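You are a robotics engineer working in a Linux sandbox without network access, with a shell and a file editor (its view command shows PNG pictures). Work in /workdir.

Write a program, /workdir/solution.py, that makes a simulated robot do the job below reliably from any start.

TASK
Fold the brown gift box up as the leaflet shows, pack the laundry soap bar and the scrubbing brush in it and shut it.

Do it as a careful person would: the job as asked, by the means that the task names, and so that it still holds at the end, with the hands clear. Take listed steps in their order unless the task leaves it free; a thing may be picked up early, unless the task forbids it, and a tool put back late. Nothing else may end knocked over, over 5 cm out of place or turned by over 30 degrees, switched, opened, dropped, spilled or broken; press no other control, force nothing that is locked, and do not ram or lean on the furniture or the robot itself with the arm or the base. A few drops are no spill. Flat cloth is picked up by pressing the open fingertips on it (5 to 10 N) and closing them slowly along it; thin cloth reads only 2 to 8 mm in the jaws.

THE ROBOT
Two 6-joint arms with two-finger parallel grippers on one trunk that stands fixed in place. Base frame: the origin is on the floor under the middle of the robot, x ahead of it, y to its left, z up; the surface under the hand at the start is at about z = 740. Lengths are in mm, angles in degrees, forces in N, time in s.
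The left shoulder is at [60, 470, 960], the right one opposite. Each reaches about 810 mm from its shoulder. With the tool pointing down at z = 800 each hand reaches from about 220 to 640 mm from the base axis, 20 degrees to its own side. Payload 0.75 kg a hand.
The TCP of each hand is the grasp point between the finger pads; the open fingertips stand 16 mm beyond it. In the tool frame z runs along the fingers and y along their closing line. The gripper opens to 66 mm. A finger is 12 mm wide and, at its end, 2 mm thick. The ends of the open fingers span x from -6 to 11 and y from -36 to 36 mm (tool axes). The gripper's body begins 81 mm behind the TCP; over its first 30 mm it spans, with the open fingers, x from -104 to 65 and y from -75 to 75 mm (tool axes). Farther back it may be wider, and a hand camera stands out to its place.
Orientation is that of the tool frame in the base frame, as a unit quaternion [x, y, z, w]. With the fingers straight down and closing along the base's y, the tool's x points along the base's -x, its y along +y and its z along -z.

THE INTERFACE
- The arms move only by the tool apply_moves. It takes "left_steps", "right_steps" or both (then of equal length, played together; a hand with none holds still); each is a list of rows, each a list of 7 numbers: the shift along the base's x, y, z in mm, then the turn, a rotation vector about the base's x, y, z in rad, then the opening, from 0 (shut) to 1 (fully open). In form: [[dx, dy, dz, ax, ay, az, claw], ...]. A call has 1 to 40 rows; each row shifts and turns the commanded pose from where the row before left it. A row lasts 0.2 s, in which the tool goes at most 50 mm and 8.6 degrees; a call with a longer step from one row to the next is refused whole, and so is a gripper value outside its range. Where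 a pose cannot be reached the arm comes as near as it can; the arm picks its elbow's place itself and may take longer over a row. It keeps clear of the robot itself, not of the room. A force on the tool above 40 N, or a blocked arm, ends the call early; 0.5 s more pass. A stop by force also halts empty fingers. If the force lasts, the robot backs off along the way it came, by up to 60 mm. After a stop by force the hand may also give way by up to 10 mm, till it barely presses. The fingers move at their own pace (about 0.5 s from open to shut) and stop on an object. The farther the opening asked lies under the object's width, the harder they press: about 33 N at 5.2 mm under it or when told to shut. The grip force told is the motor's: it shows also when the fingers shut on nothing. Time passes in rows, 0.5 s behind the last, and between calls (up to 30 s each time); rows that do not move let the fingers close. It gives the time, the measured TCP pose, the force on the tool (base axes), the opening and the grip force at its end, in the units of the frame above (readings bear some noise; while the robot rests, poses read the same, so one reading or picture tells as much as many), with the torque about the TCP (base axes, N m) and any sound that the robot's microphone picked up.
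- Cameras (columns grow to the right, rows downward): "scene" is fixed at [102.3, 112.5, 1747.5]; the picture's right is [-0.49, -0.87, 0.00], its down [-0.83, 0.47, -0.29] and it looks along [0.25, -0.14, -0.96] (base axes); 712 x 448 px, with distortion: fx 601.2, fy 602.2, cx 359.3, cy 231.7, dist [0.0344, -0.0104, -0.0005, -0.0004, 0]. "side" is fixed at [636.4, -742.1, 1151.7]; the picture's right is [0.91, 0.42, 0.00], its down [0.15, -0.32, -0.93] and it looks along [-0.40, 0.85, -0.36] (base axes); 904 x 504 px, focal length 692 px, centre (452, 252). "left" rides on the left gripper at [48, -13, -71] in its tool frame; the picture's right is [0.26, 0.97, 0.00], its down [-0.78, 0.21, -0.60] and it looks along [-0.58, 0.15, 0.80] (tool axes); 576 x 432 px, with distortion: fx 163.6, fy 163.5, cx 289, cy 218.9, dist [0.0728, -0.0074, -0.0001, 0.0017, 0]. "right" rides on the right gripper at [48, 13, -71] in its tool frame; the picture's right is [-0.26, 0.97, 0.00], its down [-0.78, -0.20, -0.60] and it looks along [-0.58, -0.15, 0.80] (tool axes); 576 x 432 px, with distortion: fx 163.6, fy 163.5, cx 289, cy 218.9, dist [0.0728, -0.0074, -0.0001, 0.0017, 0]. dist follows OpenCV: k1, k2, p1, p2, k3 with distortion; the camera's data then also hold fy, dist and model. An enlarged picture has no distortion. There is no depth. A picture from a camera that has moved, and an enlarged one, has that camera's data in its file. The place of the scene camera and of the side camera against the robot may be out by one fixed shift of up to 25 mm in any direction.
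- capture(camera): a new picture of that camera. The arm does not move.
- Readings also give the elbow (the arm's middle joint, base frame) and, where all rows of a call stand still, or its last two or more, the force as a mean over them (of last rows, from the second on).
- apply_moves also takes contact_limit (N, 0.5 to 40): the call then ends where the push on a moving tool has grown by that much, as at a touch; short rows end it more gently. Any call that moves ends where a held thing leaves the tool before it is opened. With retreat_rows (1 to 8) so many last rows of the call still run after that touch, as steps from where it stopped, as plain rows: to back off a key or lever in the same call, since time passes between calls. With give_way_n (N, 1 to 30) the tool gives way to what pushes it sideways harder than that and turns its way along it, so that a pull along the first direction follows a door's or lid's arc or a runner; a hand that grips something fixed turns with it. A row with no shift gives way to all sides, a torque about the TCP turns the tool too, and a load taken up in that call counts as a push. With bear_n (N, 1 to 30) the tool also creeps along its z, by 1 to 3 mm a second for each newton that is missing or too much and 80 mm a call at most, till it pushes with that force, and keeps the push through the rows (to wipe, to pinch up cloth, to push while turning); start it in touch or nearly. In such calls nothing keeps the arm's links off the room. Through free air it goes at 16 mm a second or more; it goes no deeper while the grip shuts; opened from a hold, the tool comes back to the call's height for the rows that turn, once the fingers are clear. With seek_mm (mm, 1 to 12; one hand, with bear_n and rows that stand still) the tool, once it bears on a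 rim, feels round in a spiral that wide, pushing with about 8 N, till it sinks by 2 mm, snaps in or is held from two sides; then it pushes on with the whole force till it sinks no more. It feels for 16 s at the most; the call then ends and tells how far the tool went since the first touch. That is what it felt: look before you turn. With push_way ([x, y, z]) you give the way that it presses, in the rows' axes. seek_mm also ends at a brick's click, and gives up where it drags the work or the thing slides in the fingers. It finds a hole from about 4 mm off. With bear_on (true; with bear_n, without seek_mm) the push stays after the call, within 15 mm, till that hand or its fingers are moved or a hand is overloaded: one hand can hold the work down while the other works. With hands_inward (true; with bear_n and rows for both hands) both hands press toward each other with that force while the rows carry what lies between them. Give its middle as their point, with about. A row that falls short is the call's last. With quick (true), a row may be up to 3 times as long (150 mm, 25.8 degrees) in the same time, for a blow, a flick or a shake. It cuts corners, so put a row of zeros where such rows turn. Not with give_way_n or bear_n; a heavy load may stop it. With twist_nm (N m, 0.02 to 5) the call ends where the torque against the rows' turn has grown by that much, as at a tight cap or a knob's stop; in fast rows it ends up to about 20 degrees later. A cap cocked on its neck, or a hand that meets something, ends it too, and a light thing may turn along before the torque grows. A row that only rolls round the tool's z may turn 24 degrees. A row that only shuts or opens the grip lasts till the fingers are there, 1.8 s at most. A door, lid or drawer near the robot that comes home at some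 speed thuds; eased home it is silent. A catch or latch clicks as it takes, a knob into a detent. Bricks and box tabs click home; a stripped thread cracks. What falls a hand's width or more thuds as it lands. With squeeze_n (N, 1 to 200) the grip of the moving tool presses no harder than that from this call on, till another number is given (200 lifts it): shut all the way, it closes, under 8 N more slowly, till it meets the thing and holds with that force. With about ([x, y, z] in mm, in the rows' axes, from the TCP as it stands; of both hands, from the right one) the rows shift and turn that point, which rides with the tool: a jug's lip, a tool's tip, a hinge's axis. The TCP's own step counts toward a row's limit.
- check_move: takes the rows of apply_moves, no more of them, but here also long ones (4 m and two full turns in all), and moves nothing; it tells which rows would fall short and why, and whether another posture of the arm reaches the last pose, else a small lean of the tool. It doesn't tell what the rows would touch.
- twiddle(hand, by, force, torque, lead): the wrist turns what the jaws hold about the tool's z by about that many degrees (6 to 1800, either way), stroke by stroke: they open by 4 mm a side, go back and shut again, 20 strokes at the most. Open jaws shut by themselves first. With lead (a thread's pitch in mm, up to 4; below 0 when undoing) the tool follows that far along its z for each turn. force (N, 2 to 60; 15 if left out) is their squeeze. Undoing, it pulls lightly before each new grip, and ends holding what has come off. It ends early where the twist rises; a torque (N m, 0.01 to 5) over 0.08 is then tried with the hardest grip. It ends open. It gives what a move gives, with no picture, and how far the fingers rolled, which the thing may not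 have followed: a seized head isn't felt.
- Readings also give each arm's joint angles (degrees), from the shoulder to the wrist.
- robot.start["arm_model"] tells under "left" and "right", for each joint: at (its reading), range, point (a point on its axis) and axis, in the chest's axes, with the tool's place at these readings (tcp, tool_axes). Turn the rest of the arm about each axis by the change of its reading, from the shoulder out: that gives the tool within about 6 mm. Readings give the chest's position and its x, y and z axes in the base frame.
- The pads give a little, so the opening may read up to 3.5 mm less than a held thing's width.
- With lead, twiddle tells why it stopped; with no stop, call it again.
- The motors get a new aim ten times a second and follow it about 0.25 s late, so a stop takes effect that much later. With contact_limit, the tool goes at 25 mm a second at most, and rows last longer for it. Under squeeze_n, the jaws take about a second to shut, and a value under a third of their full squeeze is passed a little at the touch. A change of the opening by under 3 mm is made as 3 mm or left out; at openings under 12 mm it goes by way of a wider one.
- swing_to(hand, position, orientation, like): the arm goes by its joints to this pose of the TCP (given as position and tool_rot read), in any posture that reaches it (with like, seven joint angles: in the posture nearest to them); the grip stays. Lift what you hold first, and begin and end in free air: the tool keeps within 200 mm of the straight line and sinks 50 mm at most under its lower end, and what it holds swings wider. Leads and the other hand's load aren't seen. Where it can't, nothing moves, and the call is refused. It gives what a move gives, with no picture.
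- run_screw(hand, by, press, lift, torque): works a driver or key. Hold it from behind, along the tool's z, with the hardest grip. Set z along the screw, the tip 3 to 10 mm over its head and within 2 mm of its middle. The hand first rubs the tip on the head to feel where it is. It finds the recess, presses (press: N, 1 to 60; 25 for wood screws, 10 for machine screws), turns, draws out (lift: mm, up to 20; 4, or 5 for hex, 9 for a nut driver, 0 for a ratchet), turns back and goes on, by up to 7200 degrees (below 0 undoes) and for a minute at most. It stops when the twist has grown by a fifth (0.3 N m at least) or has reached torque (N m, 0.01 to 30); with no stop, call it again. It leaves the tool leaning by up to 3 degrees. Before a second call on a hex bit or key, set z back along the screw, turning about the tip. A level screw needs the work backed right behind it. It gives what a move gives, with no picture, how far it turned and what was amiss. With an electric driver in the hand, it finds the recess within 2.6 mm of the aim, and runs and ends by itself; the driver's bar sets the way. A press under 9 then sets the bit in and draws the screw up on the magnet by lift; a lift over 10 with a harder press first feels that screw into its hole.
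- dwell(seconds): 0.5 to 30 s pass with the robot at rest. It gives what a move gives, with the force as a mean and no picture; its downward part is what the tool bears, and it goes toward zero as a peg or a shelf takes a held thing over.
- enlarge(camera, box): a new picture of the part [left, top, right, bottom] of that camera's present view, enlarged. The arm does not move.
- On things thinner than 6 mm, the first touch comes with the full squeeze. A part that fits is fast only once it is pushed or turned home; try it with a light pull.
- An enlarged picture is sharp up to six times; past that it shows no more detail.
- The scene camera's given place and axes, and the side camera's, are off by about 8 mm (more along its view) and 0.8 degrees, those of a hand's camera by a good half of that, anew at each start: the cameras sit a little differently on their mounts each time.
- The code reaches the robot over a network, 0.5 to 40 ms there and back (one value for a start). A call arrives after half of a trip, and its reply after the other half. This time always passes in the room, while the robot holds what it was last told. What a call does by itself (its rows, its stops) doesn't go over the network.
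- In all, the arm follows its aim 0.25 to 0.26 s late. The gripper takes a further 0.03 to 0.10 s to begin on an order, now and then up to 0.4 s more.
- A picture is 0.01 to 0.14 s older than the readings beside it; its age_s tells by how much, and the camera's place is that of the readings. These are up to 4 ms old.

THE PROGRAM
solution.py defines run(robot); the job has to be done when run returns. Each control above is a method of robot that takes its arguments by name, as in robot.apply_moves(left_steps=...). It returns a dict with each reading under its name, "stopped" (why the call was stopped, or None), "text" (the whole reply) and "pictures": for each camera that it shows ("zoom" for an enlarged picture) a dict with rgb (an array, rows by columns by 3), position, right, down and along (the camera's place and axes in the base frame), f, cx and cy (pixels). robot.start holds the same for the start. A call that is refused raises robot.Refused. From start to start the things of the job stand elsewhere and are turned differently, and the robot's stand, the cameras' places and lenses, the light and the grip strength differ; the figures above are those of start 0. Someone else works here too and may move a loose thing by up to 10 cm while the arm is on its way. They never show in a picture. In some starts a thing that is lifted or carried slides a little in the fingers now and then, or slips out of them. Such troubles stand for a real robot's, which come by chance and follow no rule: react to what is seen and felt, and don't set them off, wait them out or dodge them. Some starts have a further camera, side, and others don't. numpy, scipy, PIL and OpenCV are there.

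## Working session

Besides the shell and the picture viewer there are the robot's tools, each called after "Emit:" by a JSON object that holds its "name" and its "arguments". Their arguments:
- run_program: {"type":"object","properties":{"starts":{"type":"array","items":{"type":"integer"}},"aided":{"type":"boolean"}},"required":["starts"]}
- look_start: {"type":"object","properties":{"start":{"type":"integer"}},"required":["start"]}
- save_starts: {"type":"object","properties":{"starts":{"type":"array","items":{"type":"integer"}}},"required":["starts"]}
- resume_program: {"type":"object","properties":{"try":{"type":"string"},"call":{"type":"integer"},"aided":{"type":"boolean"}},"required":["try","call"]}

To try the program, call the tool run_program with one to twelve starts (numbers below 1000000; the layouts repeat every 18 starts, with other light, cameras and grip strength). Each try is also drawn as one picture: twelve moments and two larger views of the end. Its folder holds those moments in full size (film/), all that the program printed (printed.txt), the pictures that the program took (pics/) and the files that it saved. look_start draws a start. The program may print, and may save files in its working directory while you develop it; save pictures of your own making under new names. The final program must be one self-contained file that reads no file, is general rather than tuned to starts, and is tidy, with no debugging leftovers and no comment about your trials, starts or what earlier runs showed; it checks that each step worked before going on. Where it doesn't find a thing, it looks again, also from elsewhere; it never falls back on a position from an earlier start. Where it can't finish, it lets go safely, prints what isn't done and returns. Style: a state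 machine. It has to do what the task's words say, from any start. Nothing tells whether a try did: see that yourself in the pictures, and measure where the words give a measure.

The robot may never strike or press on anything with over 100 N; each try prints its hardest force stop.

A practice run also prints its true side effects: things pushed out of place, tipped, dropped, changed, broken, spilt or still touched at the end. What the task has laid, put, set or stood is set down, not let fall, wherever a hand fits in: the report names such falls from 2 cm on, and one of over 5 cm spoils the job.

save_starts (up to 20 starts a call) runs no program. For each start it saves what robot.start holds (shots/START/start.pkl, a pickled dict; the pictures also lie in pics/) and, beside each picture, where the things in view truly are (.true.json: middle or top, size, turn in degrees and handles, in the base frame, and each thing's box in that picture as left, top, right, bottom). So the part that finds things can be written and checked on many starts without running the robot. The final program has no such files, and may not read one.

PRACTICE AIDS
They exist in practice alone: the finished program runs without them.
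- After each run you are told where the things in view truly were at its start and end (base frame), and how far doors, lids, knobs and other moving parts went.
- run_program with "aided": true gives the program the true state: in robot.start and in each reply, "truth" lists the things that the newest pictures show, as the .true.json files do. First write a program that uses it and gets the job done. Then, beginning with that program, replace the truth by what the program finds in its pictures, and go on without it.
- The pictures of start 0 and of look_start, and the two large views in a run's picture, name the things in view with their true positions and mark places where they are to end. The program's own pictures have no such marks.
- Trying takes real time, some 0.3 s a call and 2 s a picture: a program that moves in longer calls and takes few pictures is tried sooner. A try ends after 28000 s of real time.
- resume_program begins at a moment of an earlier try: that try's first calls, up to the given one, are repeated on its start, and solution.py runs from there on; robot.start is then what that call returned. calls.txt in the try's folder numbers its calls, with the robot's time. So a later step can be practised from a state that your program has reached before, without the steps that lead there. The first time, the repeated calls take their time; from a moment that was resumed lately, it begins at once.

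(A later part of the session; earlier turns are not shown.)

Emit:
{"name": "run_program", "arguments": {"starts": [109,92,117,104,107,101,103,93,97,100,102,106], "aided": true}}

```text
start 109: the program ran to its end; ended at 1131 s after 856 calls; force stops 1, the hardest at 40 N; side effects: none; picture: runs/083_start109/film.png
truly, at the start (base frame, mm): brown gift box middle [353.0, 105.0, 741.0], turned 32.0 degrees; laundry soap bar middle [486.0, -139.0, 754.0], turned 98.0 degrees; brown gift box inside top [352.0, 107.0, 743.0], turned 32.0 degrees; scrubbing brush middle [595.0, -107.0, 755.0], turned -58.0 degrees; brown gift box right side middle [454.0, 169.0, 741.0], turned to -0.0 degrees (shut 90.0, open 0.0); brown gift box back wall middle [297.0, 195.0, 741.0], turned to -0.0 degrees (shut 90.0, open 0.0); brown gift box right back ear middle [400.0, 256.0, 741.0], turned to 0.0 degrees (shut 90.0, open 0.0); brown gift box left front ear middle [305.0, -45.0, 741.0], turned to -0.0 degrees (shut 90.0, open 0.0); brown gift box inner wall middle [442.0, -37.0, 741.0], turned to -0.0 degrees (shut 90.0, open 0.0); brown gift box front wall middle [408.0, 16.0, 741.0], turned to -0.0 degrees (shut 90.0, open 0.0); brown gift box right front ear middle [509.0, 82.0, 741.0], turned to -0.0 degrees (shut 90.0, open 0.0); brown gift box wall top middle [425.0, -11.0, 741.0], turned to -0.0 degrees (shut 90.0, open 0.0); brown gift box lid middle [244.0, 280.0, 741.0], turned to 0.0 degrees (shut 90.0, open 0.0); brown gift box right lid wing middle [334.0, 340.0, 741.0], turned to 0.0 degrees (shut 90.0, open 0.0); brown gift box left side middle [251.0, 42.0, 741.0], turned to -0.0 degrees (shut 90.0, open 0.0); brown gift box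 left back ear middle [196.0, 129.0, 741.0], turned to 0.0 degrees (shut 90.0, open 0.0)
truly, at the end (base frame, mm): brown gift box middle [372.0, 36.0, 741.0], turned -11.0 degrees; laundry soap bar middle [409.0, 33.0, 757.0], turned 78.0 degrees; brown gift box inside top [372.0, 38.0, 743.0], turned -11.0 degrees; scrubbing brush middle [342.0, 50.0, 758.0], turned -102.0 degrees; brown gift box left back ear middle [325.0, 120.0, 770.0], turned to 89.5 degrees (shut 90.0, open 0.0); brown gift box wall top middle [358.0, -36.0, 799.0], turned to 88.6 degrees (shut 90.0, open 0.0); brown gift box left front ear middle [297.0, -24.0, 770.0], turned to 89.6 degrees (shut 90.0, open 0.0); brown gift box left lid wing middle [289.0, 57.0, 774.0], turned to 94.2 degrees (shut 90.0, open 0.0); brown gift box left side middle [282.0, 54.0, 770.0], turned to 89.9 degrees (shut 90.0, open 0.0); brown gift box front wall middle [357.0, -40.0, 770.0], turned to 89.5 degrees (shut 90.0, open 0.0); brown gift box inner wall middle [358.0, -33.0, 771.0], turned to 90.6 degrees (shut 90.0, open 0.0); brown gift box back wall middle [387.0, 112.0, 770.0], turned to 87.9 degrees (shut 90.0, open 0.0); brown gift box lid flap middle [359.0, -28.0, 770.0], turned to 85.9 degrees (shut 90.0, open 0.0); brown gift box lid middle [373.0, 43.0, 796.0], turned to 94.0 degrees (shut 90.0, open 0.0); brown gift box right front ear middle [419.0, -48.0, 770.0], turned to 89.6 degrees (shut 90.0, open 0.0); brown gift box right back ear middle [447.0, 96.0, 770.0], turned to 89.6 degrees (shut 90.0, open 0.0)
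truly, parts that move: brown gift box right side turns from 90 (shut) to 0 (open) degrees: -0 at the start, -0 to 161.3 on the way, 89.9 at the end; brown gift box back wall turns from 90 (shut) to 0 (open) degrees: -0 at the start, -1.5 to 90.5 on the way, 87.9 at the end; brown gift box right back ear turns from 90 (shut) to 0 (open) degrees: 0 at the start, -78.4 to 172 on the way, 89.6 at the end; brown gift box left front ear turns from 90 (shut) to 0 (open) degrees: -0 at the start, -76.2 to 172 on the way, 89.6 at the end; brown gift box inner wall turns from 90 (shut) to 0 (open) degrees: -0 at the start, -0 to 109.5 on the way, 90.6 at the end; brown gift box front wall turns from 90 (shut) to 0 (open) degrees: -0 at the start, -0.1 to 90.6 on the way, 89.5 at the end; brown gift box right front ear turns from 90 (shut) to 0 (open) degrees: -0 at the start, -78.5 to 172 on the way, 89.6 at the end; brown gift box wall top turns from 90 (shut) to 0 (open) degrees: -0 at the start, -0 to 97.6 on the way, 88.6 at the end

start 92: the program ran to its end; ended at 1224 s after 856 calls; force stops 0; side effects: none; picture: runs/083_start92/film.png
truly, at the start (base frame, mm): brown gift box middle [441.0, 229.0, 741.0], turned 59.0 degrees; laundry soap bar middle [592.0, -74.0, 754.0], turned 164.0 degrees; brown gift box inside top [439.0, 230.0, 743.0], turned 59.0 degrees; scrubbing brush middle [432.0, -23.0, 755.0], turned -107.0 degrees; brown gift box back wall middle [350.0, 283.0, 741.0], turned to -0.0 degrees (shut 90.0, open 0.0); brown gift box lid middle [265.0, 335.0, 741.0], turned to 0.0 degrees (shut 90.0, open 0.0); brown gift box left back ear middle [291.0, 179.0, 741.0], turned to 0.0 degrees (shut 90.0, open 0.0); brown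 gift box right back ear middle [414.0, 385.0, 741.0], turned to 0.0 degrees (shut 90.0, open 0.0); brown gift box left lid wing middle [206.0, 243.0, 741.0], turned to 0.0 degrees (shut 90.0, open 0.0); brown gift box left side middle [379.0, 126.0, 741.0], turned to 0.0 degrees (shut 90.0, open 0.0); brown gift box right lid wing middle [318.0, 430.0, 741.0], turned to 0.0 degrees (shut 90.0, open 0.0); brown gift box right side middle [502.0, 332.0, 741.0], turned to -0.0 degrees (shut 90.0, open 0.0); brown gift box lid flap middle [183.0, 384.0, 741.0], turned to 0.0 degrees (shut 90.0, open 0.0); brown gift box front wall middle [531.0, 175.0, 741.0], turned to -0.0 degrees (shut 90.0, open 0.0); brown gift box left front ear middle [467.0, 74.0, 741.0], turned to -0.0 degrees (shut 90.0, open 0.0); brown gift box wall top middle [558.0, 159.0, 741.0], turned to -0.0 degrees (shut 90.0, open 0.0)
truly, at the end (base frame, mm): brown gift box middle [417.0, 41.0, 741.0], turned -20.0 degrees; laundry soap bar middle [452.0, 34.0, 757.0], turned -110.0 degrees; scrubbing brush middle [390.0, 54.0, 758.0], turned -111.0 degrees; brown gift box wall top middle [391.0, -28.0, 798.0], turned to 91.0 degrees (shut 90.0, open 0.0); brown gift box left back ear middle [384.0, 131.0, 770.0], turned to 89.5 degrees (shut 90.0, open 0.0); brown gift box left lid wing middle [337.0, 75.0, 773.0], turned to 92.2 degrees (shut 90.0, open 0.0); brown gift box left side middle [331.0, 72.0, 770.0], turned to 90.2 degrees (shut 90.0, open 0.0); brown gift box left front ear middle [333.0, -7.0, 770.0], turned to 89.6 degrees (shut 90.0, open 0.0); brown gift box front wall middle [390.0, -31.0, 770.0], turned to 89.5 degrees (shut 90.0, open 0.0); brown gift box inner wall middle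 [393.0, -24.0, 770.0], turned to 88.3 degrees (shut 90.0, open 0.0); brown gift box lid flap middle [394.0, -20.0, 768.0], turned to 85.1 degrees (shut 90.0, open 0.0); brown gift box lid middle [419.0, 48.0, 795.0], turned to 94.7 degrees (shut 90.0, open 0.0); brown gift box back wall middle [443.0, 114.0, 770.0], turned to 87.9 degrees (shut 90.0, open 0.0); brown gift box right front ear middle [449.0, -49.0, 770.0], turned to 89.6 degrees (shut 90.0, open 0.0); brown gift box right back ear middle [500.0, 89.0, 770.0], turned to 89.5 degrees (shut 90.0, open 0.0); brown gift box right lid wing middle [498.0, 16.0, 773.0], turned to 94.1 degrees (shut 90.0, open 0.0)
truly, parts that move: brown gift box back wall turns from 90 (shut) to 0 (open) degrees: -0 at the start, -1.5 to 90.4 on the way, 87.9 at the end; brown gift box lid turns from 90 (shut) to 0 (open) degrees: 0 at the start, -0.6 to 94.7 on the way, 94.7 at the end; brown gift box left back ear turns from 90 (shut) to 0 (open) degrees: 0 at the start, -77.7 to 172 on the way, 89.5 at the end; brown gift box right back ear turns from 90 (shut) to 0 (open) degrees: 0 at the start, -78.5 to 172 on the way, 89.5 at the end; brown gift box left lid wing turns from 90 (shut) to 0 (open) degrees: 0 at the start, 0 to 172 on the way, 92.2 at the end; brown gift box left side turns from 90 (shut) to 0 (open) degrees: 0 at the start, 0 to 161.1 on the way, 90.2 at the end; brown gift box right lid wing turns from 90 (shut) to 0 (open) degrees: 0 at the start, 0 to 172 on the way, 94.1 at the end; brown gift box right side turns from 90 (shut) to 0 (open) degrees: -0 at the start, -0 to 161.3 on the way, 90.4 at the end

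start 117: the program ran to its end; ended at 1220 s after 903 calls; force stops 1, the hardest at 40 N; side effects: none; picture: runs/083_start117/film.png
truly, at the start (base frame, mm): brown gift box middle [405.0, 123.0, 741.0], turned 78.0 degrees; laundry soap bar middle [567.0, -108.0, 754.0], turned -90.0 degrees; brown gift box inside top [403.0, 124.0, 743.0], turned 78.0 degrees; scrubbing brush middle [696.0, -181.0, 755.0], turned 119.0 degrees; brown gift box right back ear middle [330.0, 262.0, 741.0], turned to 0.0 degrees (shut 90.0, open 0.0); brown gift box back wall middle [302.0, 146.0, 741.0], turned to -0.0 degrees (shut 90.0, open 0.0); brown gift box right side middle [431.0, 241.0, 741.0], turned to -0.0 degrees (shut 90.0, open 0.0); brown gift box right lid wing middle [224.0, 274.0, 741.0], turned to 0.0 degrees (shut 90.0, open 0.0); brown gift box lid middle [204.0, 167.0, 741.0], turned to -0.0 degrees (shut 90.0, open 0.0); brown gift box right front ear middle [531.0, 219.0, 741.0], turned to -0.0 degrees (shut 90.0, open 0.0); brown gift box front wall middle [508.0, 101.0, 741.0], turned to -0.0 degrees (shut 90.0, open 0.0); brown gift box left back ear middle [279.0, 28.0, 741.0], turned to 0.0 degrees (shut 90.0, open 0.0); brown gift box left side middle [379.0, 6.0, 741.0], turned to 0.0 degrees (shut 90.0, open 0.0); brown gift box wall top middle [539.0, 94.0, 741.0], turned to -0.0 degrees (shut 90.0, open 0.0); brown gift box left lid wing middle [178.0, 62.0, 741.0], turned to 0.0 degrees (shut 90.0, open 0.0); brown gift box inner wall middle [570.0, 87.0, 741.0], turned to -0.0 degrees (shut 90.0, open 0.0)
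truly, at the end (base frame, mm): brown gift box middle [432.0, -9.0, 741.0], turned -10.0 degrees; laundry soap bar middle [462.0, -5.0, 757.0], turned 79.0 degrees; brown gift box inside top [432.0, -7.0, 743.0], turned -10.0 degrees; scrubbing brush middle [400.0, 6.0, 765.0], turned -101.0 degrees; brown gift box left back ear middle [383.0, 74.0, 770.0], turned to 89.5 degrees (shut 90.0, open 0.0); brown gift box wall top middle [419.0, -81.0, 799.0], turned to 86.9 degrees (shut 90.0, open 0.0); brown gift box left front ear middle [358.0, -71.0, 770.0], turned to 89.6 degrees (shut 90.0, open 0.0); brown gift box left lid wing middle [348.0, 10.0, 774.0], turned to 94.1 degrees (shut 90.0, open 0.0); brown gift box left side middle [341.0, 7.0, 770.0], turned to 89.7 degrees (shut 90.0, open 0.0); brown gift box front wall middle [419.0, -85.0, 770.0], turned to 89.5 degrees (shut 90.0, open 0.0); brown gift box inner wall middle [420.0, -78.0, 771.0], turned to 92.4 degrees (shut 90.0, open 0.0); brown gift box back wall middle [445.0, 68.0, 770.0], turned to 87.9 degrees (shut 90.0, open 0.0); brown gift box lid flap middle [421.0, -73.0, 769.0], turned to 85.4 degrees (shut 90.0, open 0.0); brown gift box lid middle [433.0, -2.0, 795.0], turned to 94.4 degrees (shut 90.0, open 0.0); brown gift box right front ear middle [481.0, -92.0, 770.0], turned to 89.6 degrees (shut 90.0, open 0.0); brown gift box right back ear middle [505.0, 53.0, 770.0], turned to 89.5 degrees (shut 90.0, open 0.0)
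truly, parts that move: brown gift box right back ear turns from 90 (shut) to 0 (open) degrees: 0 at the start, -77.9 to 172 on the way, 89.5 at the end; brown gift box back wall turns from 90 (shut) to 0 (open) degrees: -0 at the start, -1.1 to 90.4 on the way, 87.9 at the end; brown gift box right side turns from 90 (shut) to 0 (open) degrees: -0 at the start, -0 to 161.2 on the way, 89.7 at the end; brown gift box right lid wing turns from 90 (shut) to 0 (open) degrees: 0 at the start, 0 to 172 on the way, 93.4 at the end; brown gift box lid turns from 90 (shut) to 0 (open) degrees: -0 at the start, -1 to 94.4 on the way, 94.4 at the end; brown gift box right front ear turns from 90 (shut) to 0 (open) degrees: -0 at the start, -77.9 to 172 on the way, 89.6 at the end; brown gift box front wall turns from 90 (shut) to 0 (open) degrees: -0 at the start, -0.1 to 90.6 on the way, 89.5 at the end; brown gift box left back ear turns from 90 (shut) to 0 (open) degrees: 0 at the start, -72 to 172 on the way, 89.5 at the end

start 104: the program ran to its end; ended at 1175 s after 890 calls; force stops 0; side effects: none; picture: runs/083_start104/film.png
truly, at the start (base frame, mm): brown gift box middle [313.0, 175.0, 741.0], turned 18.0 degrees; laundry soap bar middle [611.0, -104.0, 754.0], turned 79.0 degrees; brown gift box inside top [313.0, 177.0, 743.0], turned 18.0 degrees; scrubbing brush middle [538.0, 77.0, 755.0], turned 39.0 degrees; brown gift box back wall middle [281.0, 275.0, 741.0], turned to -0.0 degrees (shut 90.0, open 0.0); brown gift box right side middle [428.0, 212.0, 741.0], turned to -0.0 degrees (shut 90.0, open 0.0); brown gift box right back ear middle [396.0, 310.0, 741.0], turned to 0.0 degrees (shut 90.0, open 0.0); brown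 gift box front wall middle [346.0, 75.0, 741.0], turned to -0.0 degrees (shut 90.0, open 0.0); brown gift box right front ear middle [459.0, 115.0, 741.0], turned to -0.0 degrees (shut 90.0, open 0.0); brown gift box lid middle [250.0, 371.0, 741.0], turned to 0.0 degrees (shut 90.0, open 0.0); brown gift box left side middle [199.0, 138.0, 741.0], turned to 0.0 degrees (shut 90.0, open 0.0); brown gift box right lid wing middle [352.0, 407.0, 741.0], turned to 0.0 degrees (shut 90.0, open 0.0); brown gift box left back ear middle [167.0, 236.0, 741.0], turned to 0.0 degrees (shut 90.0, open 0.0); brown gift box wall top middle [356.0, 45.0, 741.0], turned to -0.0 degrees (shut 90.0, open 0.0); brown gift box inner wall middle [365.0, 15.0, 741.0], turned to -0.0 degrees (shut 90.0, open 0.0); brown gift box left front ear middle [231.0, 41.0, 741.0], turned to -0.0 degrees (shut 90.0, open 0.0)
truly, at the end (base frame, mm): brown gift box middle [418.0, 31.0, 741.0], turned -10.0 degrees; laundry soap bar middle [461.0, 37.0, 757.0], turned 79.0 degrees; brown gift box inside top [418.0, 33.0, 743.0], turned -10.0 degrees; scrubbing brush middle [390.0, 49.0, 758.0], turned 78.0 degrees; brown gift box wall top middle [405.0, -41.0, 798.0], turned to 92.6 degrees (shut 90.0, open 0.0); brown gift box left back ear middle [370.0, 115.0, 769.0], turned to 89.5 degrees (shut 90.0, open 0.0); brown gift box left front ear middle [344.0, -30.0, 769.0], turned to 89.6 degrees (shut 90.0, open 0.0); brown gift box left lid wing middle [333.0, 51.0, 774.0], turned to 91.0 degrees (shut 90.0, open 0.0); brown gift box left side middle [328.0, 47.0, 770.0], turned to 91.2 degrees (shut 90.0, open 0.0); brown gift box front wall middle [404.0, -44.0, 770.0], turned to 89.5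 degrees (shut 90.0, open 0.0); brown gift box inner wall middle [405.0, -37.0, 770.0], turned to 86.6 degrees (shut 90.0, open 0.0); brown gift box lid flap middle [406.0, -33.0, 770.0], turned to 85.8 degrees (shut 90.0, open 0.0); brown gift box back wall middle [432.0, 108.0, 770.0], turned to 87.9 degrees (shut 90.0, open 0.0); brown gift box lid middle [419.0, 38.0, 796.0], turned to 94.0 degrees (shut 90.0, open 0.0); brown gift box right front ear middle [466.0, -52.0, 770.0], turned to 89.6 degrees (shut 90.0, open 0.0); brown gift box right back ear middle [492.0, 93.0, 770.0], turned to 89.5 degrees (shut 90.0, open 0.0)
truly, parts that move: brown gift box back wall turns from 90 (shut) to 0 (open) degrees: -0 at the start, -2.1 to 90.4 on the way, 87.9 at the end; brown gift box right side turns from 90 (shut) to 0 (open) degrees: -0 at the start, -0 to 148.7 on the way, 90.4 at the end; brown gift box right back ear turns from 90 (shut) to 0 (open) degrees: 0 at the start, -26.6 to 172 on the way, 89.5 at the end; brown gift box front wall turns from 90 (shut) to 0 (open) degrees: -0 at the start, -0.1 to 90.7 on the way, 89.5 at the end; brown gift box right front ear turns from 90 (shut) to 0 (open) degrees: -0 at the start, -26.4 to 172 on the way, 89.6 at the end; brown gift box lid turns from 90 (shut) to 0 (open) degrees: 0 at the start, -1.8 to 94.2 on the way, 94 at the end; brown gift box left side turns from 90 (shut) to 0 (open) degrees: 0 at the start, 0 to 160.8 on the way, 91.2 at the end; brown gift box right lid wing turns from 90 (shut) to 0 (open) degrees: 0 at the start, 0 to 172 on the way, 95.5 at the end

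start 107: the program ran to its end; ended at 1138 s after 840 calls; force stops 0; side effects: none; picture: runs/083_start107/film.png
truly, at the start (base frame, mm): brown gift box middle [349.0, 199.0, 741.0], turned 74.0 degrees; laundry soap bar middle [448.0, -23.0, 754.0], turned -142.0 degrees; brown gift box inside top [348.0, 199.0, 743.0], turned 74.0 degrees; scrubbing brush middle [604.0, -97.0, 755.0], turned -167.0 degrees; brown gift box front wall middle [451.0, 169.0, 741.0], turned to -0.0 degrees (shut 90.0, open 0.0); brown gift box right side middle [383.0, 314.0, 741.0], turned to -0.0 degrees (shut 90.0, open 0.0); brown gift box right front ear middle [481.0, 286.0, 741.0], turned to -0.0 degrees (shut 90.0, open 0.0); brown gift box wall top middle [481.0, 161.0, 741.0], turned to -0.0 degrees (shut 90.0, open 0.0); brown gift box back wall middle [248.0, 228.0, 741.0], turned to -0.0 degrees (shut 90.0, open 0.0); brown gift box inner wall middle [511.0, 152.0, 741.0], turned to -0.0 degrees (shut 90.0, open 0.0); brown gift box right back ear middle [284.0, 342.0, 741.0], turned to 0.0 degrees (shut 90.0, open 0.0); brown gift box left side middle [316.0, 83.0, 741.0], turned to 0.0 degrees (shut 90.0, open 0.0); brown gift box left front ear middle [415.0, 55.0, 741.0], turned to -0.0 degrees (shut 90.0, open 0.0); brown gift box left back ear middle [218.0, 112.0, 741.0], turned to 0.0 degrees (shut 90.0, open 0.0); brown gift box lid middle [152.0, 256.0, 741.0], turned to -0.0 degrees (shut 90.0, open 0.0); brown gift box right lid wing middle [179.0, 361.0, 741.0], turned to 0.0 degrees (shut 90.0, open 0.0)
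truly, at the end (base frame, mm): brown gift box middle [420.0, 46.0, 741.0], turned -19.0 degrees; laundry soap bar middle [456.0, 37.0, 757.0], turned -109.0 degrees; brown gift box inside top [421.0, 47.0, 743.0], turned -19.0 degrees; scrubbing brush middle [390.0, 63.0, 758.0], turned -108.0 degrees; brown gift box wall top middle [396.0, -24.0, 798.0], turned to 93.9 degrees (shut 90.0, open 0.0); brown gift box left back ear middle [386.0, 135.0, 769.0], turned to 89.5 degrees (shut 90.0, open 0.0); brown gift box left lid wing middle [340.0, 79.0, 773.0], turned to 91.9 degrees (shut 90.0, open 0.0); brown gift box left side middle [334.0, 76.0, 770.0], turned to 91.2 degrees (shut 90.0, open 0.0); brown gift box left front ear middle [338.0, -3.0, 769.0], turned to 89.6 degrees (shut 90.0, open 0.0); brown gift box front wall middle [395.0, -27.0, 770.0], turned to 89.5 degrees (shut 90.0, open 0.0); brown gift box inner wall middle [397.0, -20.0, 770.0], turned to 85.4 degrees (shut 90.0, open 0.0); brown gift box lid flap middle [399.0, -16.0, 768.0], turned to 85.1 degrees (shut 90.0, open 0.0); brown gift box lid middle [422.0, 52.0, 795.0], turned to 94.7 degrees (shut 90.0, open 0.0); brown gift box back wall middle [446.0, 119.0, 770.0], turned to 87.9 degrees (shut 90.0, open 0.0); brown gift box right front ear middle [454.0, -44.0, 770.0], turned to 89.6 degrees (shut 90.0, open 0.0); brown gift box right back ear middle [503.0, 95.0, 770.0], turned to 89.5 degrees (shut 90.0, open 0.0)
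truly, parts that move: brown gift box front wall turns from 90 (shut) to 0 (open) degrees: -0 at the start, -0.1 to 90.5 on the way, 89.5 at the end; brown gift box right side turns from 90 (shut) to 0 (open) degrees: -0 at the start, -0 to 161.1 on the way, 90.6 at the end; brown gift box right front ear turns from 90 (shut) to 0 (open) degrees: -0 at the start, -77.7 to 172 on the way, 89.6 at the end; brown gift box wall top turns from 90 (shut) to 0 (open) degrees: -0 at the start, -0 to 96.8 on the way, 93.9 at the end; brown gift box back wall turns from 90 (shut) to 0 (open) degrees: -0 at the start, -1.4 to 90.5 on the way, 87.9 at the end; brown gift box inner wall turns from 90 (shut) to 0 (open) degrees: -0 at the start, -0 to 110.9 on the way, 85.4 at the end; brown gift box right back ear turns from 90 (shut) to 0 (open) degrees: 0 at the start, -77.7 to 172 on the way, 89.5 at the end; brown gift box left side turns from 90 (shut) to 0 (open) degrees: 0 at the start, 0 to 161.1 on the way, 91.2 at the end

start 101: the program ran to its end; ended at 1067 s after 778 calls; force stops 0; side effects: none; picture: runs/083_start101/film.png
truly, at the start (base frame, mm): brown gift box middle [323.0, 115.0, 741.0], turned -170.0 degrees; laundry soap bar middle [389.0, -311.0, 754.0], turned 79.0 degrees; brown gift box inside top [323.0, 113.0, 743.0], turned -170.0 degrees; scrubbing brush middle [521.0, -266.0, 755.0], turned 75.0 degrees; brown gift box back wall middle [341.0, 11.0, 741.0], turned to -0.0 degrees (shut 90.0, open 0.0); brown gift box left side middle [441.0, 135.0, 741.0], turned to 0.0 degrees (shut 90.0, open 0.0); brown gift box left back ear middle [459.0, 34.0, 741.0], turned to 0.0 degrees (shut 90.0, open 0.0); brown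 gift box right side middle [204.0, 94.0, 741.0], turned to 0.0 degrees (shut 90.0, open 0.0); brown gift box front wall middle [305.0, 218.0, 741.0], turned to -0.0 degrees (shut 90.0, open 0.0); brown gift box right back ear middle [222.0, -7.0, 741.0], turned to 0.0 degrees (shut 90.0, open 0.0); brown gift box lid middle [358.0, -88.0, 741.0], turned to 0.0 degrees (shut 90.0, open 0.0); brown gift box lid flap middle [374.0, -182.0, 741.0], turned to 0.0 degrees (shut 90.0, open 0.0); brown gift box wall top middle [299.0, 250.0, 741.0], turned to -0.0 degrees (shut 90.0, open 0.0); brown gift box left front ear middle [423.0, 236.0, 741.0], turned to -0.0 degrees (shut 90.0, open 0.0); brown gift box right front ear middle [187.0, 195.0, 741.0], turned to -0.0 degrees (shut 90.0, open 0.0); brown gift box left lid wing middle [466.0, -72.0, 741.0], turned to 0.0 degrees (shut 90.0, open 0.0)
truly, at the end (base frame, mm): brown gift box middle [348.0, 2.0, 741.0], turned -148.0 degrees; laundry soap bar middle [324.0, -20.0, 757.0], turned 120.0 degrees; brown gift box inside top [349.0, 0.0, 743.0], turned -148.0 degrees; scrubbing brush middle [382.0, 16.0, 758.0], turned 122.0 degrees; brown gift box wall top middle [309.0, 64.0, 799.0], turned to 89.1 degrees (shut 90.0, open 0.0); brown gift box right back ear middle [333.0, -93.0, 770.0], turned to 89.5 degrees (shut 90.0, open 0.0); brown gift box right lid wing middle [276.0, -48.0, 773.0], turned to 90.6 degrees (shut 90.0, open 0.0); brown gift box right side middle [270.0, -46.0, 770.0], turned to 89.7 degrees (shut 90.0, open 0.0); brown gift box front wall middle [307.0, 67.0, 770.0], turned to 89.5 degrees (shut 90.0, open 0.0); brown gift box inner wall middle [311.0, 61.0, 771.0], turned to 90.2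 degrees (shut 90.0, open 0.0); brown gift box lid flap middle [314.0, 57.0, 768.0], turned to 85.1 degrees (shut 90.0, open 0.0); brown gift box left front ear middle [362.0, 97.0, 770.0], turned to 89.6 degrees (shut 90.0, open 0.0); brown gift box right front ear middle [256.0, 32.0, 770.0], turned to 89.6 degrees (shut 90.0, open 0.0); brown gift box lid middle [351.0, -4.0, 795.0], turned to 94.7 degrees (shut 90.0, open 0.0); brown gift box back wall middle [388.0, -64.0, 770.0], turned to 87.9 degrees (shut 90.0, open 0.0); brown gift box left lid wing middle [423.0, 43.0, 773.0], turned to 92.7 degrees (shut 90.0, open 0.0)
truly, parts that move: brown gift box back wall turns from 90 (shut) to 0 (open) degrees: -0 at the start, -1.3 to 90.4 on the way, 87.9 at the end; brown gift box left side turns from 90 (shut) to 0 (open) degrees: 0 at the start, 0 to 161.5 on the way, 90.2 at the end; brown gift box left back ear turns from 90 (shut) to 0 (open) degrees: 0 at the start, -78.9 to 172 on the way, 89.5 at the end; brown gift box right side turns from 90 (shut) to 0 (open) degrees: 0 at the start, 0 to 159 on the way, 89.7 at the end; brown gift box front wall turns from 90 (shut) to 0 (open) degrees: -0 at the start, -0.1 to 90.6 on the way, 89.5 at the end; brown gift box right back ear turns from 90 (shut) to 0 (open) degrees: 0 at the start, -70.5 to 172 on the way, 89.5 at the end; brown gift box lid turns from 90 (shut) to 0 (open) degrees: 0 at the start, -0.6 to 94.7 on the way, 94.7 at the end; brown gift box lid flap turns from 90 (shut) to 0 (open) degrees: 0 at the start, -0.1 to 110.7 on the way, 85.1 at the end

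start 103: the program ran to its end; ended at 1086 s after 824 calls; force stops 1, the hardest at 40 N; side effects: none; picture: runs/083_start103/film.png
truly, at the start (base frame, mm): brown gift box middle [284.0, 198.0, 741.0], turned -167.0 degrees; laundry soap bar middle [520.0, -171.0, 754.0], turned -135.0 degrees; brown gift box inside top [284.0, 196.0, 743.0], turned -167.0 degrees; scrubbing brush middle [571.0, 114.0, 755.0], turned 113.0 degrees; brown gift box left front ear middle [377.0, 325.0, 741.0], turned to -0.0 degrees (shut 90.0, open 0.0); brown gift box front wall middle [260.0, 300.0, 741.0], turned to -0.0 degrees (shut 90.0, open 0.0); brown gift box wall top middle [253.0, 331.0, 741.0], turned to -0.0 degrees (shut 90.0, open 0.0); brown gift box left side middle [401.0, 225.0, 741.0], turned to -0.0 degrees (shut 90.0, open 0.0); brown gift box inner wall middle [246.0, 362.0, 741.0], turned to -0.0 degrees (shut 90.0, open 0.0); brown gift box right front ear middle [144.0, 271.0, 741.0], turned to -0.0 degrees (shut 90.0, open 0.0); leaflet middle [595.0, 404.0, 873.0], turned -49.0 degrees; brown gift box left back ear middle [424.0, 125.0, 741.0], turned to 0.0 degrees (shut 90.0, open 0.0); brown gift box back wall middle [307.0, 95.0, 741.0], turned to -0.0 degrees (shut 90.0, open 0.0); brown gift box right side middle [166.0, 171.0, 741.0], turned to -0.0 degrees (shut 90.0, open 0.0); brown gift box right back ear middle [190.0, 71.0, 741.0], turned to 0.0 degrees (shut 90.0, open 0.0); brown gift box left lid wing middle [437.0, 19.0, 741.0], turned to 0.0 degrees (shut 90.0, open 0.0)
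truly, at the end (base frame, mm): brown gift box middle [377.0, 64.0, 741.0], turned -14.0 degrees; laundry soap bar middle [417.0, 69.0, 757.0], turned -106.0 degrees; brown gift box inside top [377.0, 66.0, 743.0], turned -14.0 degrees; scrubbing brush middle [346.0, 78.0, 758.0], turned 74.0 degrees; brown gift box wall top middle [359.0, -7.0, 798.0], turned to 92.2 degrees (shut 90.0, open 0.0); brown gift box left back ear middle [335.0, 151.0, 770.0], turned to 89.5 degrees (shut 90.0, open 0.0); brown gift box left lid wing middle [295.0, 90.0, 773.0], turned to 94.3 degrees (shut 90.0, open 0.0); brown gift box left front ear middle [299.0, 8.0, 770.0], turned to 89.6 degrees (shut 90.0, open 0.0); brown gift box left side middle [288.0, 87.0, 770.0], turned to 89.9 degrees (shut 90.0, open 0.0); brown gift box front wall middle [358.0, -10.0, 770.0], turned to 89.5 degrees (shut 90.0, open 0.0); brown gift box inner wall middle [360.0, -3.0, 770.0], turned to 87.0 degrees (shut 90.0, open 0.0); brown gift box lid flap middle [361.0, 1.0, 768.0], turned to 85.1 degrees (shut 90.0, open 0.0); brown gift box lid middle [379.0, 71.0, 795.0], turned to 94.7 degrees (shut 90.0, open 0.0); brown gift box back wall middle [396.0, 140.0, 770.0], turned to 87.9 degrees (shut 90.0, open 0.0); brown gift box right front ear middle [419.0, -22.0, 770.0], turned to 89.6 degrees (shut 90.0, open 0.0); brown gift box right back ear middle [455.0, 120.0, 770.0], turned to 89.6 degrees (shut 90.0, open 0.0)
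truly, parts that move: brown gift box left front ear turns from 90 (shut) to 0 (open) degrees: -0 at the start, -31.4 to 172 on the way, 89.6 at the end; brown gift box front wall turns from 90 (shut) to 0 (open) degrees: -0 at the start, -1.7 to 90.5 on the way, 89.5 at the end; brown gift box wall top turns from 90 (shut) to 0 (open) degrees: -0 at the start, -0.6 to 97.8 on the way, 92.2 at the end; brown gift box left side turns from 90 (shut) to 0 (open) degrees: -0 at the start, -0 to 150.2 on the way, 89.9 at the end; brown gift box inner wall turns from 90 (shut) to 0 (open) degrees: -0 at the start, -0.1 to 109.7 on the way, 87 at the end; brown gift box right front ear turns from 90 (shut) to 0 (open) degrees: -0 at the start, -78 to 172 on the way, 89.6 at the end; brown gift box left back ear turns from 90 (shut) to 0 (open) degrees: 0 at the start, -31.6 to 172 on the way, 89.5 at the end; brown gift box back wall turns from 90 (shut) to 0 (open) degrees: -0 at the start, -1.4 to 90.4 on the way, 87.9 at the end

start 93: the program ran to its end; ended at 1174 s after 856 calls; force stops 2, the hardest at 41 N; side effects: none; picture: runs/083_start93/film.png
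truly, at the start (base frame, mm): brown gift box middle [429.0, 33.0, 741.0], turned -4.0 degrees; laundry soap bar middle [600.0, -265.0, 754.0], turned 159.0 degrees; brown gift box inside top [429.0, 34.0, 743.0], turned -4.0 degrees; scrubbing brush middle [469.0, -245.0, 755.0], turned -35.0 degrees; brown gift box left side middle [309.0, 41.0, 741.0], turned to 0.0 degrees (shut 90.0, open 0.0); brown gift box left back ear middle [315.0, 143.0, 741.0], turned to 0.0 degrees (shut 90.0, open 0.0); brown gift box inner wall middle [418.0, -135.0, 741.0], turned to -0.0 degrees (shut 90.0, open 0.0); brown gift box left front ear middle [302.0, -62.0, 741.0], turned to -0.0 degrees (shut 90.0, open 0.0); brown gift box back wall middle [435.0, 138.0, 741.0], turned to -0.0 degrees (shut 90.0, open 0.0); brown gift box wall top middle [420.0, -104.0, 741.0], turned to -0.0 degrees (shut 90.0, open 0.0); brown gift box left lid wing middle [334.0, 248.0, 741.0], turned to 0.0 degrees (shut 90.0, open 0.0); brown gift box front wall middle [422.0, -72.0, 741.0], turned to -0.0 degrees (shut 90.0, open 0.0); brown gift box lid middle [442.0, 238.0, 741.0], turned to 0.0 degrees (shut 90.0, open 0.0); brown gift box right front ear middle [542.0, -77.0, 741.0], turned to -0.0 degrees (shut 90.0, open 0.0); brown gift box right side middle [548.0, 25.0, 741.0], turned to -0.0 degrees (shut 90.0, open 0.0); brown gift box right back ear middle [555.0, 127.0, 741.0], turned to 0.0 degrees (shut 90.0, open 0.0)
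truly, at the end (base frame, mm): brown gift box middle [382.0, -2.0, 741.0], turned -32.0 degrees; laundry soap bar middle [415.0, -11.0, 757.0], turned -121.0 degrees; brown gift box inside top [383.0, 0.0, 743.0], turned -32.0 degrees; scrubbing brush middle [359.0, 22.0, 758.0], turned -123.0 degrees; brown gift box wall top middle [343.0, -64.0, 799.0], turned to 89.9 degrees (shut 90.0, open 0.0); brown gift box left lid wing middle [313.0, 47.0, 773.0], turned to 95.8 degrees (shut 90.0, open 0.0); brown gift box left side middle [305.0, 47.0, 770.0], turned to 89.7 degrees (shut 90.0, open 0.0); brown gift box left back ear middle [369.0, 94.0, 770.0], turned to 89.5 degrees (shut 90.0, open 0.0); brown gift box front wall middle [342.0, -67.0, 770.0], turned to 89.5 degrees (shut 90.0, open 0.0); brown gift box inner wall middle [345.0, -61.0, 770.0], turned to 89.4 degrees (shut 90.0, open 0.0); brown gift box left front ear middle [291.0, -31.0, 770.0], turned to 89.6 degrees (shut 90.0, open 0.0); brown gift box lid flap middle [348.0, -57.0, 768.0], turned to 85.1 degrees (shut 90.0, open 0.0); brown gift box right front ear middle [395.0, -97.0, 769.0], turned to 89.6 degrees (shut 90.0, open 0.0); brown gift box lid middle [386.0, 4.0, 795.0], turned to 94.7 degrees (shut 90.0, open 0.0); brown gift box back wall middle [424.0, 64.0, 770.0], turned to 88.0 degrees (shut 90.0, open 0.0); brown gift box right lid wing middle [458.0, -43.0, 773.0], turned to 92.9 degrees (shut 90.0, open 0.0)
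truly, parts that move: brown gift box left side turns from 90 (shut) to 0 (open) degrees: 0 at the start, 0 to 158.9 on the way, 89.7 at the end; brown gift box left back ear turns from 90 (shut) to 0 (open) degrees: 0 at the start, -69.5 to 172 on the way, 89.5 at the end; brown gift box inner wall turns from 90 (shut) to 0 (open) degrees: -0 at the start, -0 to 109.1 on the way, 89.4 at the end; brown gift box left front ear turns from 90 (shut) to 0 (open) degrees: -0 at the start, -69.6 to 172 on the way, 89.6 at the end; brown gift box back wall turns from 90 (shut) to 0 (open) degrees: -0 at the start, -1.3 to 90.5 on the way, 88 at the end; brown gift box wall top turns from 90 (shut) to 0 (open) degrees: -0 at the start, -0.2 to 97.3 on the way, 89.9 at the end; brown gift box left lid wing turns from 90 (shut) to 0 (open) degrees: 0 at the start, 0 to 172 on the way, 95.8 at the end; brown gift box front wall turns from 90 (shut) to 0 (open) degrees: -0 at the start, -0.2 to 90.6 on the way, 89.5 at the end

start 97: the program ran to its end; ended at 1171 s after 877 calls; force stops 0; side effects: none; picture: runs/083_start97/film.png
truly, at the start (base frame, mm): brown gift box middle [450.0, 24.0, 741.0], turned -2.0 degrees; laundry soap bar middle [411.0, -309.0, 754.0], turned -38.0 degrees; brown gift box inside top [450.0, 26.0, 743.0], turned -2.0 degrees; scrubbing brush middle [617.0, -281.0, 755.0], turned -100.0 degrees; brown gift box inner wall middle [444.0, -145.0, 741.0], turned to -0.0 degrees (shut 90.0, open 0.0); brown gift box left side middle [330.0, 28.0, 741.0], turned to 0.0 degrees (shut 90.0, open 0.0); brown gift box left back ear middle [333.0, 130.0, 741.0], turned to 0.0 degrees (shut 90.0, open 0.0); brown gift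 box wall top middle [445.0, -113.0, 741.0], turned to -0.0 degrees (shut 90.0, open 0.0); brown gift box back wall middle [453.0, 129.0, 741.0], turned to -0.0 degrees (shut 90.0, open 0.0); brown gift box front wall middle [446.0, -81.0, 741.0], turned to -0.0 degrees (shut 90.0, open 0.0); brown gift box left front ear middle [326.0, -75.0, 741.0], turned to -0.0 degrees (shut 90.0, open 0.0); brown gift box left lid wing middle [348.0, 236.0, 741.0], turned to 0.0 degrees (shut 90.0, open 0.0); brown gift box right front ear middle [566.0, -83.0, 741.0], turned to -0.0 degrees (shut 90.0, open 0.0); brown gift box lid middle [456.0, 229.0, 741.0], turned to 0.0 degrees (shut 90.0, open 0.0); brown gift box right side middle [570.0, 20.0, 741.0], turned to -0.0 degrees (shut 90.0, open 0.0); brown gift box right back ear middle [573.0, 123.0, 741.0], turned to 0.0 degrees (shut 90.0, open 0.0)
truly, at the end (base frame, mm): brown gift box middle [450.0, 2.0, 741.0], turned -30.0 degrees; laundry soap bar middle [481.0, -15.0, 757.0], turned 61.0 degrees; brown gift box inside top [450.0, 3.0, 743.0], turned -30.0 degrees; scrubbing brush middle [429.0, 26.0, 758.0], turned -121.0 degrees; brown gift box wall top middle [412.0, -61.0, 798.0], turned to 91.5 degrees (shut 90.0, open 0.0); brown gift box left lid wing middle [378.0, 50.0, 773.0], turned to 92.0 degrees (shut 90.0, open 0.0); brown gift box left side middle [371.0, 48.0, 770.0], turned to 90.1 degrees (shut 90.0, open 0.0); brown gift box left back ear middle [433.0, 97.0, 770.0], turned to 89.5 degrees (shut 90.0, open 0.0); brown gift box front wall middle [411.0, -64.0, 770.0], turned to 89.5 degrees (shut 90.0, open 0.0); brown gift box left front ear middle [359.0, -30.0, 770.0], turned to 89.6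 degrees (shut 90.0, open 0.0); brown gift box inner wall middle [414.0, -58.0, 770.0], turned to 87.8 degrees (shut 90.0, open 0.0); brown gift box lid flap middle [417.0, -54.0, 768.0], turned to 85.1 degrees (shut 90.0, open 0.0); brown gift box lid middle [453.0, 8.0, 795.0], turned to 94.7 degrees (shut 90.0, open 0.0); brown gift box right front ear middle [465.0, -92.0, 769.0], turned to 89.6 degrees (shut 90.0, open 0.0); brown gift box back wall middle [489.0, 69.0, 770.0], turned to 87.9 degrees (shut 90.0, open 0.0); brown gift box right lid wing middle [525.0, -37.0, 773.0], turned to 94.5 degrees (shut 90.0, open 0.0)
truly, parts that move: brown gift box inner wall turns from 90 (shut) to 0 (open) degrees: -0 at the start, -0 to 110.8 on the way, 87.8 at the end; brown gift box left side turns from 90 (shut) to 0 (open) degrees: 0 at the start, 0 to 161.2 on the way, 90.1 at the end; brown gift box left back ear turns from 90 (shut) to 0 (open) degrees: 0 at the start, -78.1 to 172 on the way, 89.5 at the end; brown gift box wall top turns from 90 (shut) to 0 (open) degrees: -0 at the start, -0.6 to 97.3 on the way, 91.5 at the end; brown gift box back wall turns from 90 (shut) to 0 (open) degrees: -0 at the start, -1.4 to 90.4 on the way, 87.9 at the end; brown gift box front wall turns from 90 (shut) to 0 (open) degrees: -0 at the start, -0.4 to 90.6 on the way, 89.5 at the end; brown gift box left front ear turns from 90 (shut) to 0 (open) degrees: -0 at the start, -78.1 to 172 on the way, 89.6 at the end; brown gift box left lid wing turns from 90 (shut) to 0 (open) degrees: 0 at the start, 0 to 172 on the way, 92 at the end

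start 100: the program ran to its end; ended at 1006 s after 750 calls; force stops 0; side effects: none; picture: runs/083_start100/film.png
truly, at the start (base frame, mm): brown gift box middle [368.0, 22.0, 741.0], turned -15.0 degrees; laundry soap bar middle [268.0, -358.0, 754.0], turned -53.0 degrees; brown gift box inside top [368.0, 24.0, 743.0], turned -15.0 degrees; scrubbing brush middle [528.0, -373.0, 755.0], turned 176.0 degrees; brown gift box back wall middle [395.0, 124.0, 741.0], turned to -0.0 degrees (shut 90.0, open 0.0); brown gift box left side middle [252.0, 53.0, 741.0], turned to 0.0 degrees (shut 90.0, open 0.0); brown gift box front wall middle [341.0, -80.0, 741.0], turned to -0.0 degrees (shut 90.0, open 0.0); brown gift box left back ear middle [279.0, 152.0, 741.0], turned to 0.0 degrees (shut 90.0, open 0.0); brown gift box right side middle [484.0, -9.0, 741.0], turned to -0.0 degrees (shut 90.0, open 0.0); brown gift box left front ear middle [225.0, -46.0, 741.0], turned to -0.0 degrees (shut 90.0, open 0.0); brown gift box wall top middle [332.0, -110.0, 741.0], turned to -0.0 degrees (shut 90.0, open 0.0); brown gift box right back ear middle [511.0, 90.0, 741.0], turned to 0.0 degrees (shut 90.0, open 0.0); brown gift box inner wall middle [324.0, -141.0, 741.0], turned to -0.0 degrees (shut 90.0, open 0.0); brown gift box right front ear middle [457.0, -108.0, 741.0], turned to -0.0 degrees (shut 90.0, open 0.0); brown gift box lid middle [422.0, 220.0, 741.0], turned to 0.0 degrees (shut 90.0, open 0.0); brown gift box left lid wing middle [317.0, 252.0, 741.0], turned to 0.0 degrees (shut 90.0, open 0.0)
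truly, at the end (base frame, mm): brown gift box middle [373.0, 3.0, 741.0], turned -40.0 degrees; laundry soap bar middle [405.0, -12.0, 757.0], turned -127.0 degrees; brown gift box inside top [374.0, 4.0, 743.0], turned -40.0 degrees; scrubbing brush middle [353.0, 28.0, 758.0], turned -128.0 degrees; brown gift box wall top middle [325.0, -54.0, 799.0], turned to 89.3 degrees (shut 90.0, open 0.0); brown gift box left lid wing middle [310.0, 61.0, 773.0], turned to 93.8 degrees (shut 90.0, open 0.0); brown gift box left side middle [303.0, 61.0, 770.0], turned to 91.0 degrees (shut 90.0, open 0.0); brown gift box left back ear middle [373.0, 98.0, 770.0], turned to 89.5 degrees (shut 90.0, open 0.0); brown gift box front wall middle [323.0, -56.0, 770.0], turned to 89.5 degrees (shut 90.0, open 0.0); brown gift box inner wall middle [328.0, -51.0, 770.0], turned to 90.0 degrees (shut 90.0, open 0.0); brown gift box right front ear middle [373.0, -93.0, 769.0], turned to 89.6 degrees (shut 90.0, open 0.0); brown gift box lid flap middle [331.0, -47.0, 768.0], turned to 85.1 degrees (shut 90.0, open 0.0); brown gift box left front ear middle [278.0, -14.0, 770.0], turned to 89.6 degrees (shut 90.0, open 0.0); brown gift box lid middle [377.0, 8.0, 795.0], turned to 94.7 degrees (shut 90.0, open 0.0); brown gift box back wall middle [422.0, 62.0, 770.0], turned to 87.9 degrees (shut 90.0, open 0.0); brown gift box right lid wing middle [442.0, -49.0, 773.0], turned to 92.2 degrees (shut 90.0, open 0.0)
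truly, parts that move: brown gift box back wall turns from 90 (shut) to 0 (open) degrees: -0 at the start, -0.8 to 90.4 on the way, 87.9 at the end; brown gift box left side turns from 90 (shut) to 0 (open) degrees: 0 at the start, 0 to 161.2 on the way, 91 at the end; brown gift box front wall turns from 90 (shut) to 0 (open) degrees: -0 at the start, -0.4 to 90.6 on the way, 89.5 at the end; brown gift box left back ear turns from 90 (shut) to 0 (open) degrees: 0 at the start, -78.1 to 172 on the way, 89.5 at the end; brown gift box right side turns from 90 (shut) to 0 (open) degrees: -0 at the start, -0 to 155.2 on the way, 91.3 at the end; brown gift box left front ear turns from 90 (shut) to 0 (open) degrees: -0 at the start, -78.1 to 172 on the way, 89.6 at the end; brown gift box wall top turns from 90 (shut) to 0 (open) degrees: -0 at the start, -0.5 to 97.5 on the way, 89.3 at the end; brown gift box right back ear turns from 90 (shut) to 0 (open) degrees: 0 at the start, -59.4 to 172 on the way, 89.5 at the end

start 102: the program ran to its end; ended at 1052 s after 737 calls; force stops 0; side effects: none; picture: runs/083_start102/film.png
truly, at the start (base frame, mm): brown gift box middle [440.0, 101.0, 741.0], turned -1.0 degrees; laundry soap bar middle [421.0, -251.0, 754.0], turned -123.0 degrees; brown gift box inside top [440.0, 103.0, 743.0], turned -1.0 degrees; scrubbing brush middle [598.0, -252.0, 755.0], turned 65.0 degrees; brown gift box left side middle [320.0, 104.0, 741.0], turned to 0.0 degrees (shut 90.0, open 0.0); brown gift box left front ear middle [318.0, 1.0, 741.0], turned to -0.0 degrees (shut 90.0, open 0.0); brown gift box left back ear middle [323.0, 206.0, 741.0], turned to 0.0 degrees (shut 90.0, open 0.0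); brown gift box front wall middle [438.0, -4.0, 741.0], turned to -0.0 degrees (shut 90.0, open 0.0); brown gift box back wall middle [443.0, 207.0, 741.0], turned to -0.0 degrees (shut 90.0, open 0.0); brown gift box wall top middle [437.0, -36.0, 741.0], turned to -0.0 degrees (shut 90.0, open 0.0); brown gift box inner wall middle [437.0, -67.0, 741.0], turned to -0.0 degrees (shut 90.0, open 0.0); brown gift box left lid wing middle [336.0, 312.0, 741.0], turned to 0.0 degrees (shut 90.0, open 0.0); brown gift box right side middle [560.0, 99.0, 741.0], turned to -0.0 degrees (shut 90.0, open 0.0); brown gift box right front ear middle [558.0, -4.0, 741.0], turned to -0.0 degrees (shut 90.0, open 0.0); brown gift box lid middle [445.0, 306.0, 741.0], turned to 0.0 degrees (shut 90.0, open 0.0); brown gift box right back ear middle [562.0, 201.0, 741.0], turned to 0.0 degrees (shut 90.0, open 0.0)
truly, at the end (base frame, mm): brown gift box middle [393.0, 15.0, 741.0], turned -39.0 degrees; laundry soap bar middle [422.0, 0.0, 757.0], turned -129.0 degrees; brown gift box inside top [394.0, 16.0, 743.0], turned -39.0 degrees; scrubbing brush middle [374.0, 41.0, 758.0], turned 52.0 degrees; brown gift box wall top middle [347.0, -43.0, 798.0], turned to 92.0 degrees (shut 90.0, open 0.0); brown gift box left lid wing middle [330.0, 72.0, 773.0], turned to 94.0 degrees (shut 90.0, open 0.0); brown gift box left side middle [323.0, 72.0, 770.0], turned to 90.7 degrees (shut 90.0, open 0.0); brown gift box front wall middle [345.0, -45.0, 770.0], turned to 89.5 degrees (shut 90.0, open 0.0); brown gift box inner wall middle [349.0, -40.0, 770.0], turned to 87.3 degrees (shut 90.0, open 0.0); brown gift box left back ear middle [392.0, 110.0, 770.0], turned to 89.5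 degrees (shut 90.0, open 0.0); brown gift box right front ear middle [395.0, -81.0, 769.0], turned to 89.6 degrees (shut 90.0, open 0.0); brown gift box lid flap middle [352.0, -36.0, 768.0], turned to 85.1 degrees (shut 90.0, open 0.0); brown gift box left front ear middle [299.0, -4.0, 770.0], turned to 89.6 degrees (shut 90.0, open 0.0); brown gift box lid middle [398.0, 20.0, 795.0], turned to 94.7 degrees (shut 90.0, open 0.0); brown gift box back wall middle [442.0, 75.0, 770.0], turned to 87.9 degrees (shut 90.0, open 0.0); brown gift box right lid wing middle [463.0, -36.0, 773.0], turned to 94.0 degrees (shut 90.0, open 0.0)
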